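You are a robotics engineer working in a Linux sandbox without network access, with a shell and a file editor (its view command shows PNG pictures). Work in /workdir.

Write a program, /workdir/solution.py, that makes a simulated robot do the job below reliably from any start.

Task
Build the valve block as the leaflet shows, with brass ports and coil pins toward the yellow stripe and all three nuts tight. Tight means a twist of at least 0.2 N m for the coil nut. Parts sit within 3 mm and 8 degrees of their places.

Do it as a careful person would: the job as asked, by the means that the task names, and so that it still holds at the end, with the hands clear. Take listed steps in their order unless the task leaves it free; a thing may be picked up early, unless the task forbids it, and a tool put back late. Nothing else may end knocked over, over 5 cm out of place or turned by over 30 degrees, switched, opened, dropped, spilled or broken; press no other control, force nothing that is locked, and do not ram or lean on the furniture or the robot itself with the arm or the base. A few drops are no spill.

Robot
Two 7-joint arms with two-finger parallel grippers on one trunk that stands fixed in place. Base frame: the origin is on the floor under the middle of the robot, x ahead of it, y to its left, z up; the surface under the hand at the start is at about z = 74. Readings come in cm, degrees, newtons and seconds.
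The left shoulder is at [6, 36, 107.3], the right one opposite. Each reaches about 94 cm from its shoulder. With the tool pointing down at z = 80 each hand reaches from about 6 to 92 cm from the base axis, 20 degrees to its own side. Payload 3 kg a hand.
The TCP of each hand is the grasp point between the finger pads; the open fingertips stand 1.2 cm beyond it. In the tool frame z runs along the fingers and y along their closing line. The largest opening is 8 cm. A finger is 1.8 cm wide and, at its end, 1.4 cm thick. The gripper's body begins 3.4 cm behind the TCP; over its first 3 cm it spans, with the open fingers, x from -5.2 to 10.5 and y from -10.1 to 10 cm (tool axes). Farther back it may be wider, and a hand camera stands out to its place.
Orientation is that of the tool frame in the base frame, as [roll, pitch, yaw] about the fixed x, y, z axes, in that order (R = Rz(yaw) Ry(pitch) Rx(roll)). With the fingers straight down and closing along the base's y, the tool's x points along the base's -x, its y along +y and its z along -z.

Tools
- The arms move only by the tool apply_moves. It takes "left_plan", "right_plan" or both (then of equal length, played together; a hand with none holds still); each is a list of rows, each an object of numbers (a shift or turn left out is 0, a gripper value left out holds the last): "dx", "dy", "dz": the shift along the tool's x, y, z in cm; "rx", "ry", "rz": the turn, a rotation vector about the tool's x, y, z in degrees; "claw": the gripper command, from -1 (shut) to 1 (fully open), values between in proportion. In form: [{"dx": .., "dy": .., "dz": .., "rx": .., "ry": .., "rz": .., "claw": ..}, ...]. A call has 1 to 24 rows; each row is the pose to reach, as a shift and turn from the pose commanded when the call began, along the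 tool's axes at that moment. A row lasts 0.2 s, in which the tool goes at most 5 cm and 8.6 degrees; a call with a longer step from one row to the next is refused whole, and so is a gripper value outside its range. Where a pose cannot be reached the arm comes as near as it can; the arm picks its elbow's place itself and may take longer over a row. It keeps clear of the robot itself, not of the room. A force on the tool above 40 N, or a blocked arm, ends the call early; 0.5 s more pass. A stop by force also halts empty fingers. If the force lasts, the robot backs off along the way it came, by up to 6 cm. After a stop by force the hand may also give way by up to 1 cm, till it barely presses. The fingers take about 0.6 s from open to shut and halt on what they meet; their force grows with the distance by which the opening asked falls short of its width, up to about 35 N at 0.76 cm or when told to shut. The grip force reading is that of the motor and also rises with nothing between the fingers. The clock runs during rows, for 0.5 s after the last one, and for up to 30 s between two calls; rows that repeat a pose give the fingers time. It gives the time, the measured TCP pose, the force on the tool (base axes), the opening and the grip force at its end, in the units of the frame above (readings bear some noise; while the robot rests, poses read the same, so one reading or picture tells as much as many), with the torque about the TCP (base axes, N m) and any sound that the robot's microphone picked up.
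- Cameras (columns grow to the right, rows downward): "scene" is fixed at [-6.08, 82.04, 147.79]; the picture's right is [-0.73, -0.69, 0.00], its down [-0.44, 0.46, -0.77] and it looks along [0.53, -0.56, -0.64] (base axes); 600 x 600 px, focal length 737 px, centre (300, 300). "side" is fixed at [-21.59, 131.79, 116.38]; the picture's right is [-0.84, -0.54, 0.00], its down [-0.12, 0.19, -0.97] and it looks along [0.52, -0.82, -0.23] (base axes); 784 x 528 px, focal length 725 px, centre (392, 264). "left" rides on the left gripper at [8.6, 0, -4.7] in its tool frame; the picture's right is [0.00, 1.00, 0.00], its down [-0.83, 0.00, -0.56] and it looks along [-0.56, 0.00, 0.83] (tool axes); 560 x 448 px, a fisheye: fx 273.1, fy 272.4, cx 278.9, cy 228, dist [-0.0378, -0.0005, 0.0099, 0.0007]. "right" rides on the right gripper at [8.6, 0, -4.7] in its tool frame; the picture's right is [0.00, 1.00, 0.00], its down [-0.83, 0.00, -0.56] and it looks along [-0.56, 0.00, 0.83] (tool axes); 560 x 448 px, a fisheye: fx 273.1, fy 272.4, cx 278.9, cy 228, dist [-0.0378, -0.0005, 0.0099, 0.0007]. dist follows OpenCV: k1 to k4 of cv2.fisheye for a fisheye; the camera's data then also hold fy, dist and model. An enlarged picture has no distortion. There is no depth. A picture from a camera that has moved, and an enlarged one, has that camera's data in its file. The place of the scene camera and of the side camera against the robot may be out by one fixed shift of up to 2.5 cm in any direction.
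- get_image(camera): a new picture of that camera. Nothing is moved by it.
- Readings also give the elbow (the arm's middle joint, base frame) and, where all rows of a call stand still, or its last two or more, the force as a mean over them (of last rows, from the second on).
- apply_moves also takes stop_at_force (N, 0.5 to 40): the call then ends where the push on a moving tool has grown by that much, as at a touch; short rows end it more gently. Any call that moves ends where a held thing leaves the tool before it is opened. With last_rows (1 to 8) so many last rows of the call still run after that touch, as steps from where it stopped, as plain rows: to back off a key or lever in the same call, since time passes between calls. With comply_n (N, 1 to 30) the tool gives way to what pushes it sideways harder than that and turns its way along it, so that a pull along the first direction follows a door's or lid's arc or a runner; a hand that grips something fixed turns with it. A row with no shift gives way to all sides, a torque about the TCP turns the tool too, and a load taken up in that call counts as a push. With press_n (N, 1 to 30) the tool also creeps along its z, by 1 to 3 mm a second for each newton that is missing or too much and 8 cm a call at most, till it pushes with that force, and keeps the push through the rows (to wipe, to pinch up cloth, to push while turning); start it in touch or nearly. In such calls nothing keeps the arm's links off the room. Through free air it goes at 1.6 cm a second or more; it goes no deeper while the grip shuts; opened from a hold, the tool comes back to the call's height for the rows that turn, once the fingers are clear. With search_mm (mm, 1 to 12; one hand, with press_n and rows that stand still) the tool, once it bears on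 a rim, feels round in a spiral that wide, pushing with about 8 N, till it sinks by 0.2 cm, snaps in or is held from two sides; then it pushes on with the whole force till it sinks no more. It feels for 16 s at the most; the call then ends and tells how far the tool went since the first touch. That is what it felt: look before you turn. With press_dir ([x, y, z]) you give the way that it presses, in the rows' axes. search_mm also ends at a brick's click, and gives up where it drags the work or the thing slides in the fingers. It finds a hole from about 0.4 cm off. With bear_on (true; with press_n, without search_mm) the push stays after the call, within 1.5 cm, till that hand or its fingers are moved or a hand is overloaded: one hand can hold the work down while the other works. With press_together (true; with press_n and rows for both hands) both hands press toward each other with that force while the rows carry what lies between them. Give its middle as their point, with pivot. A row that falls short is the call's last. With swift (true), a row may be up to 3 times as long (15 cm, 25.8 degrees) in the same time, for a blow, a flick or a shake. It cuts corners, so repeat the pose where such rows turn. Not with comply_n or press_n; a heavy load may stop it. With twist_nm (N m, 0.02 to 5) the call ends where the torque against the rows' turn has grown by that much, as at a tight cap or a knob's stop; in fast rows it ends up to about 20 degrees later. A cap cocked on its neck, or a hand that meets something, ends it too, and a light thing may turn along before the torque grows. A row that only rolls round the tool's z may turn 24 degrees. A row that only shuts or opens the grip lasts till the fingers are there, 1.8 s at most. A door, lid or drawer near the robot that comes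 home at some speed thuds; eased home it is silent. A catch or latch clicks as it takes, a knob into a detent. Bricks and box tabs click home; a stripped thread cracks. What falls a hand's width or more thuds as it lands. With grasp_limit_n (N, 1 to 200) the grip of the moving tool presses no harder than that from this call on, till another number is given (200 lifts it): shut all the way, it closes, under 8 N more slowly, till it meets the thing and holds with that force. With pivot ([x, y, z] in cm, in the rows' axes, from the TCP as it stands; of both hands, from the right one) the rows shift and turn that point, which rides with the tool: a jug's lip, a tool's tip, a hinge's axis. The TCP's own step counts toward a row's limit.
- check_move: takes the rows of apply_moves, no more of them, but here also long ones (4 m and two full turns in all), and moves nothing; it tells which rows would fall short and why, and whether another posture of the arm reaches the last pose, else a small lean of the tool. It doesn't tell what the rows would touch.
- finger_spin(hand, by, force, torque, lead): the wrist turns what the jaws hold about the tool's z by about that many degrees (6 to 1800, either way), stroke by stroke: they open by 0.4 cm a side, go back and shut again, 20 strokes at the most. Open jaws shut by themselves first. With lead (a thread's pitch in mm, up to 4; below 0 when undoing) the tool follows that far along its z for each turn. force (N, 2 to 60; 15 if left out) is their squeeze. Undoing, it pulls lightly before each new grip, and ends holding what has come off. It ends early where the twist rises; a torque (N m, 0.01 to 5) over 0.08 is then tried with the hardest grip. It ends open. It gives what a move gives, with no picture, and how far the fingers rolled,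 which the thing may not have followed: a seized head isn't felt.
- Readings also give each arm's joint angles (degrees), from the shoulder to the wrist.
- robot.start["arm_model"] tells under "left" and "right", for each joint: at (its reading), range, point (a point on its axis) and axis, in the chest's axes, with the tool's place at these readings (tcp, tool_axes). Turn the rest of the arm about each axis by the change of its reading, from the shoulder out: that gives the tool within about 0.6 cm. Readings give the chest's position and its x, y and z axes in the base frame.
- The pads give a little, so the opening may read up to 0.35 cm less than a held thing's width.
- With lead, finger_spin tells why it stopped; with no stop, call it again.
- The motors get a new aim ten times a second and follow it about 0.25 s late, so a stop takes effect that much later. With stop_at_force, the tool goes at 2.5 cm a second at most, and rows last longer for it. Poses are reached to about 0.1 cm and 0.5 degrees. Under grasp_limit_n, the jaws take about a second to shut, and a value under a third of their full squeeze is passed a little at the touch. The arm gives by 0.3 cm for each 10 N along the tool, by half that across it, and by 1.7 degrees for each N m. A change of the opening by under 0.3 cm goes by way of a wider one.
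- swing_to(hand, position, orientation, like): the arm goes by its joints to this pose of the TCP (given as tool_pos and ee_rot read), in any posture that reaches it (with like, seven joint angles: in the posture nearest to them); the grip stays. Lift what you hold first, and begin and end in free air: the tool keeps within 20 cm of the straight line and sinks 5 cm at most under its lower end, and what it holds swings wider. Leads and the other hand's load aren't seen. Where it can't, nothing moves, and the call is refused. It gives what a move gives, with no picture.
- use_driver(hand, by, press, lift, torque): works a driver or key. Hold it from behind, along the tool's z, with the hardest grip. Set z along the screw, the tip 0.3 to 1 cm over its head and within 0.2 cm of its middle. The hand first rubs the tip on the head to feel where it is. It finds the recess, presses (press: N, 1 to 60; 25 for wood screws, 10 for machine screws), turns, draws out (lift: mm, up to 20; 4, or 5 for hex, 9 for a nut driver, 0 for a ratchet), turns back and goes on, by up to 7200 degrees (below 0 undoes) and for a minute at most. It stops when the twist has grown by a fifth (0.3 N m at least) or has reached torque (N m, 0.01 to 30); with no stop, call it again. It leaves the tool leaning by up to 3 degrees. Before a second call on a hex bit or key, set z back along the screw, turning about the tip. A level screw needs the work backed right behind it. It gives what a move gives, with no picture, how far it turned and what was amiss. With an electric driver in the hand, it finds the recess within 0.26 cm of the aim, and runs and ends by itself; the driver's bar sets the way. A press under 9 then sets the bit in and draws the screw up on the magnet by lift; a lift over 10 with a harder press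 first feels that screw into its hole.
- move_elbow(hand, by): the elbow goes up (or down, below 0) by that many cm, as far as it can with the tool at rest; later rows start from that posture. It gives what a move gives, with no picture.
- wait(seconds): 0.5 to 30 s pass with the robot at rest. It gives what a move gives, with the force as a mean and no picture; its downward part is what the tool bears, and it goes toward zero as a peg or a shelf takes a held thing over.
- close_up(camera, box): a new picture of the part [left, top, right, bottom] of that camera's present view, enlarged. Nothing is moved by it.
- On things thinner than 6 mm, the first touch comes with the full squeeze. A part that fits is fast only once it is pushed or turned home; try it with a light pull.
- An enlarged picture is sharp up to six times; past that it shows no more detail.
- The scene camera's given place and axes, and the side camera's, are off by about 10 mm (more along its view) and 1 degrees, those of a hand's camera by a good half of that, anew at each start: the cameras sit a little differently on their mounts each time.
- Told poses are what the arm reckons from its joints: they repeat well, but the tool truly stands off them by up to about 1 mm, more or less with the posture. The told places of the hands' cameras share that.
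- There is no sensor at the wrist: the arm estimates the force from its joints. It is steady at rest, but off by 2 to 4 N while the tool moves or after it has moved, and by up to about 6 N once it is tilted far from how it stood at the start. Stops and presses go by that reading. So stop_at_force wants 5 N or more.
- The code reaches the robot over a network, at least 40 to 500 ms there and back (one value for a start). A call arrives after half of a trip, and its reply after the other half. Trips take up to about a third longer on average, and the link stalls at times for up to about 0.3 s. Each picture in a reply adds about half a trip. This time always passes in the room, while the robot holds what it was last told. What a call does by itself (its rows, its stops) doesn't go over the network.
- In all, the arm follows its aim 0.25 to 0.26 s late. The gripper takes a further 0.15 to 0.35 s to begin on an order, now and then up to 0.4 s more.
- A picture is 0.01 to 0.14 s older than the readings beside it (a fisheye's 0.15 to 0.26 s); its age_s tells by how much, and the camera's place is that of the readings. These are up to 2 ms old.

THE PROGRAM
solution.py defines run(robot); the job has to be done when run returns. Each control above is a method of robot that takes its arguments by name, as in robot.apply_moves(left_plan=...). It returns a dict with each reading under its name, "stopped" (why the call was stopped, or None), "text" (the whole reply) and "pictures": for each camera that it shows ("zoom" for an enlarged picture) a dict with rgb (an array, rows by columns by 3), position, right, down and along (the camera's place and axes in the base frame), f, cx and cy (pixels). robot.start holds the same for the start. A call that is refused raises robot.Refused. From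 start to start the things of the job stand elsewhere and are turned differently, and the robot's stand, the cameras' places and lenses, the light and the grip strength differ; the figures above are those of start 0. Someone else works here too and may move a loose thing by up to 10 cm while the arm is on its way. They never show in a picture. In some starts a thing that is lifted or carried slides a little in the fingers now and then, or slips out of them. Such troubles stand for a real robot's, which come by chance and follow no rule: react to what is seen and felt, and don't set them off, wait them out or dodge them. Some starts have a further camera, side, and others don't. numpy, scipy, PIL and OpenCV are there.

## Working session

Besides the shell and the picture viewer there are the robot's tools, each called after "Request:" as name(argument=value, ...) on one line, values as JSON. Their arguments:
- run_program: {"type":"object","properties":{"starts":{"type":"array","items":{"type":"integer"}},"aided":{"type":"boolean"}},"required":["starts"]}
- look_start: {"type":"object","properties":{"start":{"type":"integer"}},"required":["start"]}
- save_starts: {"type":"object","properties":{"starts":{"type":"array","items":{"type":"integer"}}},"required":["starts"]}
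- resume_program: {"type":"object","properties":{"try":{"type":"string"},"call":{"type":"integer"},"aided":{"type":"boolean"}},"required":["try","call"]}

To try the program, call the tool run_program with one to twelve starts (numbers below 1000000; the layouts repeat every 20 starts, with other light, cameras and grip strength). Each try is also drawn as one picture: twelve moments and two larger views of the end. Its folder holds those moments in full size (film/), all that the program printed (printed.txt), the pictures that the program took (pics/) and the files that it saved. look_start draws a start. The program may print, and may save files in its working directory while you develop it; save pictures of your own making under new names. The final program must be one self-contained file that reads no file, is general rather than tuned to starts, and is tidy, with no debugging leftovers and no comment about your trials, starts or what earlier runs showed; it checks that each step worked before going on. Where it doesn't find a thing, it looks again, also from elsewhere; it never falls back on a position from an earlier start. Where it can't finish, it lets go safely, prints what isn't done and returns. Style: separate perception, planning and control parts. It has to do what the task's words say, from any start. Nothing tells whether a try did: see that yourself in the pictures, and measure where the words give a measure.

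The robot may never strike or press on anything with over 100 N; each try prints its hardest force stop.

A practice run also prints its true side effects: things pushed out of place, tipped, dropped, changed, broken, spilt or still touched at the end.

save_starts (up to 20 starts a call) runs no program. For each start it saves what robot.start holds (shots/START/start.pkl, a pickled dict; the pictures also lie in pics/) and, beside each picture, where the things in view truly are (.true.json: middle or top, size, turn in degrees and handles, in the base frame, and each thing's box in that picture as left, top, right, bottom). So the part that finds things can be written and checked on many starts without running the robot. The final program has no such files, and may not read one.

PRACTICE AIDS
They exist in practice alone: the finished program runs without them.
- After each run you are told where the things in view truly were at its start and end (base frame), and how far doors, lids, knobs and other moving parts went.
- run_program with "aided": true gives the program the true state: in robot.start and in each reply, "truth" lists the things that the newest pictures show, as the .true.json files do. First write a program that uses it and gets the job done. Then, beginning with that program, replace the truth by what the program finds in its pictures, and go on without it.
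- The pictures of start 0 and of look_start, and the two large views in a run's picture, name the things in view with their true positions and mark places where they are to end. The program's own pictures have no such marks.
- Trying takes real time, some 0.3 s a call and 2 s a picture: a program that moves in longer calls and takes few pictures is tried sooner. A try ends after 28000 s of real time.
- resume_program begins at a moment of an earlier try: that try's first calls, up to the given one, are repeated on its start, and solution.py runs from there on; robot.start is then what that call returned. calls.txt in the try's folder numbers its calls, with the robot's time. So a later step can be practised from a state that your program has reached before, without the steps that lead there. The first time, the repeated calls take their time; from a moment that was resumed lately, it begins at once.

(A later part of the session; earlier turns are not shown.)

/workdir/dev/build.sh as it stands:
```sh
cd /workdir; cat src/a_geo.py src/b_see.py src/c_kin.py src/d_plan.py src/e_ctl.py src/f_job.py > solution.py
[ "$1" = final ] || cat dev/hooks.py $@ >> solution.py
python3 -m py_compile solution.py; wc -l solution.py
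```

```bash
cd /workdir; cat src/c_kin.py
```

```text
# ======================================================================================
# Planning
# ======================================================================================

TRAVEL_HEIGHT = TABLE + 14.0
NEAREST = 32.0
WIDEST_SWING = 130


def surface_points(boxes, spacing):
    points = []
    for item in boxes:
        axes = [np.linspace(-1, 1, int(np.ceil(2 * half / spacing)) + 1) for half in item.half]
        grid = np.stack(np.meshgrid(*axes), -1).reshape(-1, 3)
        points.append(moved(item.pose, grid[abs(grid).max(1) == 1] * item.half))
    return np.concatenate(points)


@functools.cache
def hand_points(opening):
    boxes = hand_boxes(opening)
    fine, coarse = surface_points(boxes, 0.8), surface_points(boxes, 2.5)
    return np.r_[fine[fine[:, 2] > -7.5], coarse[coarse[:, 2] <= -7.5]]


def clearance(points, obstacles, most=10.0):
    """The least distance from the points to the obstacles, counted up to `most`."""
    if not obstacles:
        return most
    points = points.T.copy()
    poses, halves, radii = map(np.array, zip(*obstacles))
    centres, extents = poses[:, :3, 3], np.einsum("nij,nj->ni", abs(poses[:, :3, :3]), halves)
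    apart = abs(centres - np.clip(centres, points.min(1), points.max(1))) - extents
    at_least = norm(np.maximum(apart, 0), axis=1) - radii
    for index in at_least.argsort():
        if at_least[index] >= most or most <= 0:
            break
        local = poses[index, :3, :3].T @ (points - centres[index, :, None])
        outside = np.maximum(abs(local) - halves[index, :, None], 0)
        most = min(most, np.sqrt((outside * outside).sum(0).min()) - radii[index])
    return most


def hand_clearance(pose, opening, obstacles, most=4.0):
    return clearance(moved(pose, hand_points(round(opening, 1))), obstacles, most)


def lowest_point(pose, opening):
    return moved(pose, hand_points(round(opening, 1)))[:, 2].min()


def lowest_tip(pose):
    return moved(pose, corners((-0.9, 0, 1.2), (0.9, 0, 1.2)))[:, 2].min()


class Chain:
    """The kinematics of one arm."""

    LINK_RADIUS = 5.8
    ELBOW_ROOM = 3.5
    # Within these angles the arm is neither twisted nor stretched.
    EASY = ((-125, -180, -100, 34, -110, -180, -360), (125, 180, 100, 180, 110, 180, 360))

    def __init__(self, start, side):
        model = start["arm_model"][side]
        chest = shift(*start["chest position"])
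        chest[:3, :3] = np.transpose(start["chest axes"])
        self.outward = 1.0 if side == "left" else -1.0
        self.zero = np.array(model["at"])
        self.low, self.high = np.clip(np.transpose(model["range"]), *self.EASY)
        self.points = moved(chest, model["point"])
        self.axes = np.array(model["axis"]) @ chest[:3, :3].T
        self.tool = chest @ shift(*model["tcp"])
        self.tool[:3, :3] = Rotation.from_matrix(chest[:3, :3] @ np.transpose(model["tool_axes"])).as_matrix()
        self.shoulder = self.points[0]
        self.column = Box(shift(*self.shoulder - 16 * UP), 16 * UP, 11.0)
        self.walls = []

    def forward(self, joints):
        """The tool's pose, and a point and the axis of each joint."""
        pose, points, axes = np.eye(4), [], []
        for point, axis, angle in zip(self.points, self.axes, np.radians(joints - self.zero)):
            points.append(pose[:3, :3] @ point + pose[:3, 3])
            axes.append(pose[:3, :3] @ axis)
            pose[:3, :3] = pose[:3, :3] @ cv2.Rodrigues(axis * angle)[0]
            pose[:3, 3] = points[-1] - pose[:3, :3] @ point
        return pose @ self.tool, np.array(points), np.array(axes)

    def solve(self, goal, joints, keep_swivel=False):
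        """The joint angles nearest to `joints` that give the pose, or None."""
        weights = np.array([1, 1, 0.1 if keep_swivel else 1, 1, 1, 1, 1])
        for _ in range(30):
            pose, points, axes = self.forward(joints)
            twist = cv2.Rodrigues(goal[:3, :3] @ pose[:3, :3].T)[0].ravel()
            error = np.r_[(goal[:3, 3] - pose[:3, 3]) / 40, twist]
            if norm(error) < 2e-3:
                return joints
            jacobian = np.c_[np.cross(axes, pose[:3, 3] - points) / 40, axes].T * weights
            step = weights * (jacobian.T @ np.linalg.solve(jacobian @ jacobian.T + 1e-4 * np.eye(6), error))
            joints = joints + np.degrees(step) / max(1.0, abs(step).max() / 0.5)
        return None

    def slack(self, joints):
        """About how many degrees a posture keeps from its limits and from the walls on the right."""
        if joints is None:
            return -np.inf
        room = np.inf
        if self.outward < 0:
            balls = self.forearm(joints)
            elbow_room = self.ELBOW_ROOM + balls[0, 1] - self.shoulder[1]
            room = min(elbow_room, clearance(balls, self.walls) - self.LINK_RADIUS)
        return min((joints - self.low).min(), (self.high - joints).min(), 2.5 * room)

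    def posture(self, pose):
        """The posture for a pose with the elbow as high as may be, or None where it is not within easy reach."""
        offset = pose[:3, 3] - self.shoulder
        roll = self.outward * self.describe(pose)[5] - 45
        if norm(offset - 21 * pose[:3, 2]) > 80:
            return None
        for swivel in (0, -15, 15, -30, 30, -50, 50):
            seed = np.array([-self.outward * heading(offset) - swivel, 30, swivel, 110, 0, 40, roll])
            joints = self.solve(pose, seed, keep_swivel=True)
            if joints is None or self.slack(joints) > 6:
                return joints
        return None

    def forearm(self, joints):
        """The centres of balls that cover the forearm, with the wide elbow and the bulge at the wrist."""
        _, points, axes = self.forward(joints)
        centres = np.linspace(points[3], points[4], 8)
        elbow = centres[0] + axes[3] * [[-5.3], [5.3]]
        bulge = centres[-3:] - self.outward * axes[5] * [[5.0], [6.5], [7.0]]
        return np.r_[centres, elbow, bulge]

    def describe(self, pose):
        """Position, lean and the wrist's roll from the middle of its range."""
        axis = np.cross(-UP, pose[:3, 2])
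        lean = axis / max(norm(axis), 1e-9) * np.degrees(np.arctan2(norm(axis), -pose[2, 2]))
        yaw = heading(-to_pose(np.r_[0, 0, 0, -lean])[:3, :3] @ pose[:3, 0])
        roll = wrapped(yaw - heading(pose[:3, 3] - self.shoulder) + 45 * self.outward)
        return np.r_[pose[:3, 3], lean[:2], roll]

    def compose(self, values):
        yaw = values[5] + heading(values[:3] - self.shoulder) - 45 * self.outward
        return to_pose(np.r_[values[:5], 0]) @ hand_pose((0, 0, 0), yaw)

    def line(self, start, goal, step=4.5):
        """Poses along a straight line, with the wrist rolling the shorter way."""
        a, b = self.describe(start), self.describe(goal)
        b[5] = a[5] + wrapped(b[5] - a[5])
        count = max(1, int(np.ceil(norm(b[:3] - a[:3]) / step)))
        while True:
            poses = [self.compose(values) for values in np.linspace(a, b, count + 1)]
            largest = max(gap(p, q)[1] for p, q in zip(poses, poses[1:]))
            if largest <= 8.2:
                return poses[1:]
            count = int(np.ceil(count * largest / 8.0))

    def straight(self, joints, start, goal):
        """A few poses on the straight way, with the wrist rolling the way that it is able to."""
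        a, b = self.describe(start), self.describe(goal)
        roll = self.outward * (joints[6] + 45)
        a[5] = roll + wrapped(a[5] - roll)
        return [self.compose(values) for values in np.linspace(a, b, 2 + int(abs(b[5] - a[5]) / 170))[1:-1]]

    def arc(self, joints, start, goal):
        """A few poses on the way along which every joint turns evenly."""
        first, last = self.solve(start, joints), self.posture(goal)
        if first is None or last is None:
            return []
        return [self.forward(between)[0] for between in np.linspace(first, last, 6)[1:-1]]


Leg = namedtuple("Leg", "posture poses")


def plan_postures(chain, joints, poses, obstacles):
    """Splits a path into legs, with a change of the elbow's place between them where one is needed."""
    legs, least = [Leg(None, [])], min(2.0, chain.slack(joints) - 1)
    room = min(chain.LINK_RADIUS + 1, clearance(chain.forearm(joints), obstacles) - 0.5)
    for before, pose in zip(poses, poses[1:]):
        after = chain.solve(pose, joints)
        if chain.slack(after) < least:
            after = chain.posture(pose)
            change = None if after is None else chain.solve(before, after)
            if chain.slack(change) < least or abs(change - joints).max() > WIDEST_SWING:
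                return None
            legs.append(Leg(change, []))
        if clearance(chain.forearm(after), obstacles) < room:
            return None
        legs[-1].poses.append(pose)
        joints = after
    final = chain.posture(poses[-1])
    return legs + ([Leg(final, [])] if final is not None and 20 < abs(final - joints).max() < WIDEST_SWING else [])


def plan_route(chain, joints, start, goal, opening, obstacles):
    """Legs that lead up, across and down to the goal, clear of the obstacles."""
    margin = min(2.5, *(hand_clearance(raised(pose, height), opening, obstacles) - 0.3
                        for pose in (start, goal) for height in (0, 3, 6)))

    def over(pose, height, aside=(0, 0)):
        return shift(max(aside[0], min(0.0, NEAREST - pose[0, 3])), aside[1], max(0.0, height - pose[2, 3])) @ pose

    asides = ((0, 0), (-10, 0), (12, 0), (0, 13 * chain.outward), (0, -14 * chain.outward), (-22, 0))
    detours = itertools.product((0, 8, 18), asides, asides, (0, 15))
    for lift, from_start, from_goal, curved in sorted(detours, key=lambda detour: sum(map(norm, detour))):
        height = TRAVEL_HEIGHT + lift
        first, last = over(start, height, from_start), over(goal, height, from_goal)
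        across = (chain.arc if curved else chain.straight)(joints, first, last)
        stops = [start, over(start, height), first, *across, last, over(goal, height), goal]
        poses = [pose for a, b in zip(stops, stops[1:]) if not near(a, b, 1e-3, 1e-3) for pose in chain.line(a, b)]
        if all(hand_clearance(pose, opening, obstacles) >= max(margin, 0.1) for pose in poses):
            legs = plan_postures(chain, joints, [start, *poses], obstacles)
            if legs:
                return legs
    raise Failure("no clear way for the arm")
```

```bash
cd /workdir; sh dev/build.sh; df -h . | tail -1; du -sh runs
```

```text
2082 solution.py
/dev/vda        252G  3.4G   78G   5% /
1.9G	runs
```

Request:
run_program(starts=[74,76,69,83], aided=true)

```text
start 74: the program ran to its end; ended at 1489 s after 701 calls; force stops 0; side effects: none; picture: runs/027_start74/film.png
truly, at the start (base frame, cm): valve manifold middle [55.3, 20.2, 78.5], turned 166.0 degrees; seal plate middle [43.7, 44.4, 75.6], turned -108.0 degrees; valve body middle [56.2, 55.5, 75.2], turned 79.0 degrees; solenoid coil middle [63.2, -31.4, 75.4], turned -24.0 degrees; seal plate middle [41.7, 38.5, 75.6], turned -108.0 degrees; valve body middle [62.2, 39.8, 75.2], turned -20.0 degrees; solenoid coil middle [72.9, 2.6, 75.4], turned 21.0 degrees; seal plate middle [39.8, 32.6, 75.6], turned -108.0 degrees; valve body middle [40.1, 22.2, 75.2], turned -155.0 degrees; solenoid coil middle [58.8, 3.5, 75.4], turned 23.0 degrees; coil nut middle [42.4, 5.8, 74.7], turned 35.0 degrees; coil nut middle [47.0, -28.2, 74.7], turned 45.0 degrees; coil nut middle [45.9, -19.1, 74.7], turned 22.0 degrees; seal rest middle [41.7, 38.5, 74.7], turned -108.0 degrees
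truly, at the end (base frame, cm): valve manifold middle [55.2, 20.3, 78.5], turned 162.0 degrees; seal plate middle [55.7, 20.2, 77.0], turned 162.0 degrees; valve body middle [61.1, 18.9, 78.4], turned 161.0 degrees; solenoid coil middle [60.9, 18.2, 80.8], turned 162.0 degrees; seal plate middle [61.0, 18.5, 77.0], turned 162.0 degrees; valve body middle [55.9, 20.6, 78.4], turned 162.0 degrees; solenoid coil middle [50.4, 21.4, 80.8], turned 161.0 degrees; seal plate middle [50.5, 21.8, 77.0], turned 162.0 degrees; valve body middle [50.6, 22.2, 78.4], turned 162.0 degrees; solenoid coil middle [55.6, 19.8, 80.8], turned 162.0 degrees; coil nut middle [50.2, 20.9, 82.9], turned 159.0 degrees; coil nut middle [55.4, 19.2, 82.9], turned -123.0 degrees; coil nut middle [60.7, 17.5, 82.9], turned 134.0 degrees; blue plug middle [44.0, 69.5, 74.7], turned -90.0 degrees; blue plug middle [44.0, 75.5, 74.7], turned -90.0 degrees; green plug middle [44.0, 81.5, 74.7], turned -90.0 degrees
[c118] Station 1: the left arm stopped: stopped in row 11 (left hand): the held thing left the tool; the commanded pose is now the measured one.
[c243] Station 3: the coil is not where it was.
[c268] Station 3: no coil was found.
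[c287] Station 3: no coil was found.
[c352] Station 1: the right arm stopped: stopped in row 15 (right hand): the held thing left the tool; the commanded pose is now the measured one.
END [4, 4, 4] {0, 1, 2} 2398s real

start 76: the program ran to its end; ended at 1531 s after 613 calls; force stops 0; side effects: none; picture: runs/027_start76/film.png
truly, at the start (base frame, cm): valve manifold middle [45.6, 9.4, 78.5], turned -57.0 degrees; seal plate middle [48.0, 35.9, 75.6], turned -109.0 degrees; valve body middle [39.3, 49.1, 75.2], turned -169.0 degrees; solenoid coil middle [44.5, -8.5, 75.4], turned -29.0 degrees; seal plate middle [46.0, 30.0, 75.6], turned -109.0 degrees; valve body middle [71.3, 31.4, 75.2], turned -19.0 degrees; solenoid coil middle [60.4, 7.1, 75.4], turned -141.0 degrees; seal plate middle [43.9, 24.2, 75.6], turned -109.0 degrees; valve body middle [64.2, 54.7, 75.2], turned 135.0 degrees; solenoid coil middle [57.6, -6.9, 75.4], turned -155.0 degrees; coil nut middle [69.5, -11.8, 74.7], turned -34.0 degrees; coil nut middle [70.8, -2.6, 74.7], turned -64.0 degrees; coil nut middle [70.7, -23.8, 74.7], turned -135.0 degrees; seal rest middle [46.0, 30.0, 74.7], turned -109.0 degrees; leaflet middle [90.4, 18.0, 87.3], turned -93.0 degrees
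truly, at the end (base frame, cm): valve manifold middle [45.5, 9.2, 78.5], turned -60.0 degrees; seal plate middle [42.5, 14.4, 77.0], turned -60.0 degrees; valve body middle [42.2, 14.3, 78.4], turned -61.0 degrees; solenoid coil middle [42.9, 14.7, 80.8], turned -61.0 degrees; seal plate middle [45.2, 9.6, 77.0], turned -61.0 degrees; valve body middle [44.9, 9.5, 78.4], turned -61.0 degrees; solenoid coil middle [45.5, 9.9, 80.8], turned -61.0 degrees; seal plate middle [48.0, 4.9, 77.0], turned -59.0 degrees; valve body middle [47.7, 4.7, 78.4], turned -62.0 degrees; solenoid coil middle [48.3, 5.1, 80.8], turned -61.0 degrees; coil nut middle [46.1, 10.2, 82.9], turned -141.0 degrees; coil nut middle [48.8, 5.4, 82.9], turned -169.0 degrees; coil nut middle [43.4, 15.0, 82.9], turned 119.0 degrees; blue plug middle [44.0, 69.5, 74.7], turned -90.0 degrees; blue plug middle [44.0, 75.5, 74.7], turned -90.0 degrees; green plug middle [44.0, 81.5, 74.7], turned -90.0 degrees
[c227] Station 3: the coil does not lie in the hand as it should.
END [4, 4, 4] {0, 1, 2} 2304s real

start 69: the program ran to its end; ended at 1509 s after 595 calls; force stops 0; side effects: none; picture: runs/027_start69/film.png
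truly, at the start (base frame, cm): valve manifold middle [49.0, -6.6, 78.5], turned -99.0 degrees; seal plate middle [31.5, 28.1, 75.6], turned -95.0 degrees; valve body middle [58.7, 15.4, 75.2], turned 22.0 degrees; solenoid coil middle [34.8, -10.5, 75.4], turned 21.0 degrees; seal plate middle [30.9, 21.9, 75.6], turned -95.0 degrees; valve body middle [49.0, 9.6, 75.2], turned -27.0 degrees; solenoid coil middle [38.2, -30.5, 75.4], turned -67.0 degrees; seal plate middle [30.4, 15.8, 75.6], turned -95.0 degrees; valve body middle [45.9, 23.8, 75.2], turned 81.0 degrees; solenoid coil middle [61.9, -35.7, 75.4], turned 47.0 degrees; coil nut middle [37.3, -21.4, 74.7], turned 131.0 degrees; coil nut middle [57.9, -25.7, 74.7], turned 107.0 degrees; coil nut middle [41.7, -35.8, 74.7], turned 104.0 degrees; leaflet middle [78.8, -7.7, 87.3], turned -84.0 degrees; seal rest middle [30.9, 21.9, 74.7], turned -95.0 degrees
truly, at the end (base frame, cm): valve manifold middle [49.2, -6.7, 78.5], turned -102.0 degrees; seal plate middle [48.2, -11.5, 77.0], turned -101.0 degrees; valve body middle [50.1, -0.7, 78.4], turned -102.0 degrees; solenoid coil middle [48.6, -11.5, 80.8], turned -102.0 degrees; seal plate middle [49.4, -6.1, 77.0], turned -102.0 degrees; valve body middle [48.9, -6.0, 78.4], turned -103.0 degrees; solenoid coil middle [50.9, -0.8, 80.8], turned -103.0 degrees; seal plate middle [50.5, -0.7, 77.0], turned -102.0 degrees; valve body middle [47.9, -11.4, 78.4], turned -102.0 degrees; solenoid coil middle [49.8, -6.2, 80.8], turned -103.0 degrees; coil nut middle [49.2, -11.7, 82.9], turned -8.0 degrees; coil nut middle [50.3, -6.3, 82.9], turned -42.0 degrees; coil nut middle [51.5, -0.9, 82.9], turned -46.0 degrees; blue plug middle [34.0,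 59.5, 74.7], turned -90.0 degrees; blue plug middle [34.0, 65.5, 74.7], turned -90.0 degrees; blue air hose middle [46.0, 62.5, 74.3]
END [4, 4, 4] {0, 1, 2} 2403s real

start 83: the program ran to its end; ended at 1698 s after 740 calls; force stops 0; side effects: none; picture: runs/027_start83/film.png
truly, at the start (base frame, cm): valve manifold middle [58.0, 22.2, 78.5], turned -171.0 degrees; seal plate middle [46.9, 43.3, 75.6], turned -84.0 degrees; valve body middle [63.4, 47.6, 75.2], turned 131.0 degrees; solenoid coil middle [40.3, -25.3, 75.4], turned 75.0 degrees; seal plate middle [47.5, 37.2, 75.6], turned -84.0 degrees; valve body middle [41.8, 58.9, 75.2], turned 15.0 degrees; solenoid coil middle [64.4, 8.5, 75.4], turned 144.0 degrees; seal plate middle [48.2, 31.0, 75.6], turned -84.0 degrees; valve body middle [42.6, 12.5, 75.2], turned 68.0 degrees; solenoid coil middle [54.7, 13.3, 75.4], turned 13.0 degrees; coil nut middle [56.3, -19.1, 74.7], turned -116.0 degrees; coil nut middle [72.8, -25.8, 74.7], turned 19.0 degrees; coil nut middle [46.4, -11.8, 74.7], turned -127.0 degrees; seal rest middle [47.5, 37.2, 74.7], turned -84.0 degrees; leaflet middle [83.9, 23.3, 87.3], turned -91.0 degrees
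truly, at the end (base frame, cm): valve manifold middle [57.8, 21.3, 78.5], turned -174.0 degrees; seal plate middle [52.9, 20.7, 77.0], turned -174.0 degrees; valve body middle [63.8, 22.3, 78.4], turned -175.0 degrees; solenoid coil middle [58.4, 21.0, 80.8], turned -174.0 degrees; seal plate middle [63.8, 21.9, 77.0], turned -175.0 degrees; valve body middle [58.4, 21.7, 78.4], turned -174.0 degrees; solenoid coil middle [63.8, 21.5, 80.8], turned -174.0 degrees; seal plate middle [58.3, 21.3, 77.0], turned -174.0 degrees; valve body middle [52.9, 21.1, 78.4], turned -174.0 degrees; solenoid coil middle [53.0, 20.3, 80.8], turned -173.0 degrees; coil nut middle [53.0, 19.8, 82.9], turned 95.0 degrees; coil nut middle [58.5, 20.4, 82.9], turned 99.0 degrees; coil nut middle [63.9, 20.9, 82.9], turned 10.0 degrees; blue plug middle [44.1, 69.5, 74.7], turned -90.0 degrees; blue plug middle [44.1, 75.5, 74.7], turned -90.0 degrees; green plug middle [44.1, 81.5, 74.7], turned -90.0 degrees
[c128] Station 2: the left arm stopped: stopped in row 10 (left hand): the held thing left the tool; the commanded pose is now the measured one.
[c299] Station 1: the left arm stopped: stopped in row 7 (left hand): the held thing left the tool; the commanded pose is now the measured one.
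[c386] Station 2: the nut did not meet the tip of its post.
[c432] Station 2: the right arm stopped: stopped in row 16 (right hand): the held thing left the tool; the commanded pose is now the measured one.
END [4, 4, 4] {0, 1, 2} 2614s real
```

```bash
cd /workdir; cat dev/ctx.sh; cat dev/hooks.py; sh dev/ctx.sh 027_start74 'not where it was' 6 30 | cut -c1-260
```

```text
# usage: ctx.sh run pattern before after
grep -v 'change_posture\|find_leaflet\|STOPPED.*asked' /workdir/runs/$1*/log.txt | grep -B${3:-4} -A${4:-0} -- "$2" | tr -s ' ' | cut -c1-${5:-170}


# ---------------- dev hooks ----------------
import pickle, time, traceback, builtins
np.set_printoptions(precision=2, suppress=True, linewidth=200)
_LOG = open('log.txt', 'w'); _CL = open('full.txt', 'w'); _S = dict(n=0, clock=0, truth={}, calls=0)
def log(*a): builtins.print(f"[{_S['clock']:.0f}s c{_S['calls']} p{_S['n']}]", *a, file=_LOG, flush=True)
def print(*a): builtins.print(f"[c{_S['calls']}]", *[str(x)[:170] for x in a]); log('PRINT', *a)
def _fmt(x):
    if isinstance(x, np.ndarray) and x.shape == (4, 4): return str(to_vector(x))
    if isinstance(x, Fit): return f'agree {x.agreement:.2f} {_fmt(x.pose)}'
    if isinstance(x, Arm): return x.side
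    if isinstance(x, Kind): return x.name + (f'#{x.upright.faces.index(x)}' if x is not x.upright else '')
    if isinstance(x, Sighting): return f'{x.merit:.2f} {x.agreement:.2f} {_fmt(x.kind)} {_fmt(x.pose)}'
    if isinstance(x, Thing): return f'{_fmt(x.kind)}@{_fmt(x.pose)}'
    if isinstance(x, Tightening): return f'{x.turner.side} {_fmt(x.grip)} {x.stroke} {_fmt(x.path[-1])} {x.opening}'
    if isinstance(x, (tuple, list)): return '(' + ', '.join(_fmt(y) for y in x[:14]) + ')'
    if isinstance(x, (float, np.floating)): return f'{x:.2f}'
    if isinstance(x, (View, Job, Bench, Planner)): return ''
    return str(x)[:100]
def _wrap(owner, name, args=True, after=None):
    f = owner[name] if isinstance(owner, dict) else getattr(owner, name)
    def g(*a, **k):
        try: r = f(*a, **k)
        except Exception as e: log(name, 'RAISED', repr(e)[:200]); raise
        log(name, *(map(_fmt, a) if args else ()), '->', _fmt(r), after(a, r) if after else ''); return r
    owner.__setitem__(name, g) if isinstance(owner, dict) else setattr(owner, name, g)
for _n in ('fit_edges', 'calibrate', 'find_leaflet', 'read_leaflet', 'sight_in_hand'): _wrap(globals(), _n, False)
_wrap(Bench, 'find_parts', False, lambda a, r: _fmt(a[0].loose)); _wrap(Bench, 'find_fixtures', False, lambda a, r: _fmt(a[0].manifold))
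def _near(p):
    tr = _S['truth']; tr = tr if isinstance(tr, list) else sum(tr.values(), []); tr = [t for t in tr if 'centre' in t and t['name'] != 'seal rest']
    t = min(tr, key=lambda t: norm(t['centre'] - p), default=None); return t and f"TRUE {t['name']} {t['centre']} yaw {t.get('yaw')} tilt {t.get('tilt')}"
_wrap(Bench, 'sight_part', False, lambda a, r: f'{_fmt(a[2])} mid {a[2].middle} {_near(a[2].middle)}')
for _n in ('sight_lying', 'sight_leaning'): _wrap(globals(), _n, False)
_wrap(Bench, 'sight_on_post'); _wrap(Planner, 'transfer'); _wrap(Arm, 'change_posture', True, lambda a, r: a[0].joints)
for _n in ('lower', 'roll'): _wrap(Arm, _n, True, lambda a, r: f"at {a[0].pose[:3, 3]} {a[0].reading('ee_rot')[2]} F {a[0].reading('ft_force')} T {a[0].reading('wrist_torque')[2]} w {a[0].width} g {a[0].reading('finger_force')}")
for _n in ('take', 'set_down', 'hold_and_turn', 'fit', 'recover'): _wrap(Job, _n)
_view = HandCamera.view
def _v(self, picture):
    _S['n'] += 1; p = {k: v for k, v in picture.items() if k != 'rgb'}; b = _S['job'].bench
    cv2.imwrite(f"v{_S['n']}.jpg", picture['rgb'][..., ::-1], [cv2.IMWRITE_JPEG_QUALITY, 97, cv2.IMWRITE_JPEG_SAMPLING_FACTOR, cv2.IMWRITE_JPEG_SAMPLING_FACTOR_444])
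    pickle.dump(dict(pic=p, tool=self.arm.pose, told=self.told_mount, error=self.error, hue=self.table_hue, width=self.arm.width, side=self.arm.side,
        manifold=b.manifold, leaflet=b.leaflet, stacks=[[k.name for k in s] for s in b.stacks], loose=[(t.kind.name, t.pose) for t in b.loose],
        load=self.arm.load and (self.arm.load.kind.name, self.arm.load.pose), truth=_S['truth'], other=[tuple(x) for x in _S['job'].other(self.arm).boxes()]), open(f"v{_S['n']}.pkl", 'wb'))
    return _view(self, picture)
HandCamera.view = _v
_init = Job.__init__
def _i(self, robot): _S['job'] = self; _init(self, robot)
Job.__init__ = _i
class _Spy:
    def __init__(s, r): s.r = r; s.start = r.start; s.Refused = r.Refused
    def __getattr__(s, n):
        def g(**k):
            _S['calls'] += 1; r = getattr(s.r, n)(**k); _S['clock'] = r.get('clock', _S['clock'])
            if r.get('truth'): _S['truth'] = r['truth']
            if r.get('stopped'): log('STOPPED', r['stopped'][:130], *([r['left_joint angles'], r['right_joint angles'], r['right_elbow']] if 'asked' not in r['stopped'] else []))
            _CL.write(f"{_S['calls']} {n} {str({a: (len(b), b[-1]) if a.endswith('plan') else b for a, b in k.items()})} " + ' | '.join(l for l in r.get('text', '').split(chr(10)) if not l.startswith(('chest', 'truth')) and len(l) < 400) + chr(10)); _CL.flush()
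            for key in r:
                if 'sound' in key or 'heard' in key: log('SOUND', key, r[key])
            return r
        return g
_run = run
def run(robot):
    t = time.time()
    try: _run(_Spy(robot))
    except Exception: builtins.print(traceback.format_exc()[-900:]); log(traceback.format_exc())
    j = _S['job']; builtins.print('END', [len(s) for s in j.bench.stacks], j.tight, f"{time.time() - t:.0f}s real")
[514s c241 p66] fit_edges -> agree 0.58 [ 73.08 4.13 74. -0. -0. -158.61] 
[514s c241 p66] fit_edges -> agree 0.41 [ 73.02 4.05 74. 0. 0. -58.19] 
[514s c241 p66] sight_lying -> 9.30 0.96 coil [73.22 4. 73.99 0. 0. 21.87] 
[514s c241 p66] sight_part -> None coil@[73.22 4. 73.99 0. 0. 21.87] mid [73.22 4. 75.39] TRUE solenoid coil [76.1, 7.6, 75.4] yaw 28.0 tilt 0
[514s c241 p66] transfer coil 2 -> (coil@[73.22 4. 73.99 0. 0. 21.87], (5.35, left, 270, -12, -30, 0, 5.60), [ 51. 9. 76.2 -73.93 152.01 7.77]) 
[521s c243 p67] sight_lying -> 0.00 0.00 coil [73.22 4. 73.99 0. 0. 0. ] 
[521s c243 p67] sight_part RAISED Failure('the coil is not where it was')
[521s c243 p67] PRINT Station 3: the coil is not where it was.
[549s c265 p73] find_fixtures -> None [ 55.6 20.1 73.97 0. 0. 166.16]
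[549s c265 p73] find_parts -> None (nut@[42.26 5.55 74. 0. 0. 0. ], nut@[ 45.77 -19.28 74. 0. 0. 0. ], nut@[ 46.87 -28.29 74. 0. 0. 0. ])
[549s c265 p73] recover -> None 
[566s c268 p74] fit_edges -> agree 0.74 [ 55.82 20.17 73.99 0. 0. 166.35] 
[566s c268 p74] sight_on_post coil 2 -> None 
[566s c268 p74] transfer RAISED Failure('no coil was found')
[566s c268 p74] PRINT Station 3: no coil was found.
[586s c284 p80] find_fixtures -> None [ 55.82 20.02 73.99 0. 0. 166.35]
[586s c284 p80] find_parts -> None (nut@[42.29 5.58 74. 0. 0. 0. ], nut@[ 45.79 -19.28 74. 0. 0. 0. ], nut@[ 46.84 -28.4 74. 0. 0. 0. ])
[586s c284 p80] recover -> None 
[605s c287 p81] fit_edges -> agree 0.74 [ 55.84 20.15 73.98 0. 0. 166.34] 
[605s c287 p81] sight_on_post coil 2 -> None 
[605s c287 p81] transfer RAISED Failure('no coil was found')
[605s c287 p81] PRINT Station 3: no coil was found.
[628s c306 p87] find_fixtures -> None [ 55.7 20.11 73.98 0. 0. 166.34]
[628s c306 p87] find_parts -> None (coil@[75.86 7.59 74. 0. 0. 20.4 ], nut@[ 45.89 -19.32 74. 0. 0. 0. ], nut@[42.3 5.56 74. 0. 0. 0. ], nut@[ 46.89 -28.43 74. 0. 0. 0. ]
[628s c306 p87] recover -> None 
[641s c309 p88] fit_edges -> agree 0.74 [ 55.8 20.14 73.99 0. 0. 166.4 ] 
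[641s c309 p88] sight_on_post coil 2 -> None 
[641s c309 p88] transfer coil 2 -> (coil@[75.86 7.59 74. 0. 0. 20.4 ], (11.19, left, 0, -6, 15, 0, 6.20), [ 60.21 5.44 76.2 -30.83 171.34 1.62]) 
[647s c311 p89] fit_edges -> agree 0.99 [75.95 8.27 73.99 0. 0. 28.16] 
[647s c311 p89] fit_edges -> agree 0.75 [ 75.94 8.26 74.01 0. 0. 128.45] 
[647s c311 p89] fit_edges -> agree 1.00 [ 75.94 8.27 74. -0. -0. -151.86] 
[647s c311 p89] fit_edges -> agree 1.00 [ 75.94 8.27 74. -0. -0. -151.58] 
[647s c311 p89] fit_edges -> agree 0.99 [75.96 8.27 73.98 0. 0. 28.21] 
[647s c311 p89] fit_edges -> agree 0.58 [ 75.96 8.26 73.99 0. 0. 128.87] 
[647s c311 p89] fit_edges -> agree 1.00 [ 75.96 8.27 73.98 -0. -0. -151.82] 
[647s c311 p89] fit_edges -> agree 1.00 [ 75.96 8.27 73.98 -0. -0. -151.67] 
[647s c311 p89] fit_edges -> agree 0.58 [75.99 8.19 73.99 0. 0. 27.48] 
[647s c311 p89] fit_edges -> agree 0.59 [ 75.93 8.38 73.99 0. 0. 116.2 ] 
```

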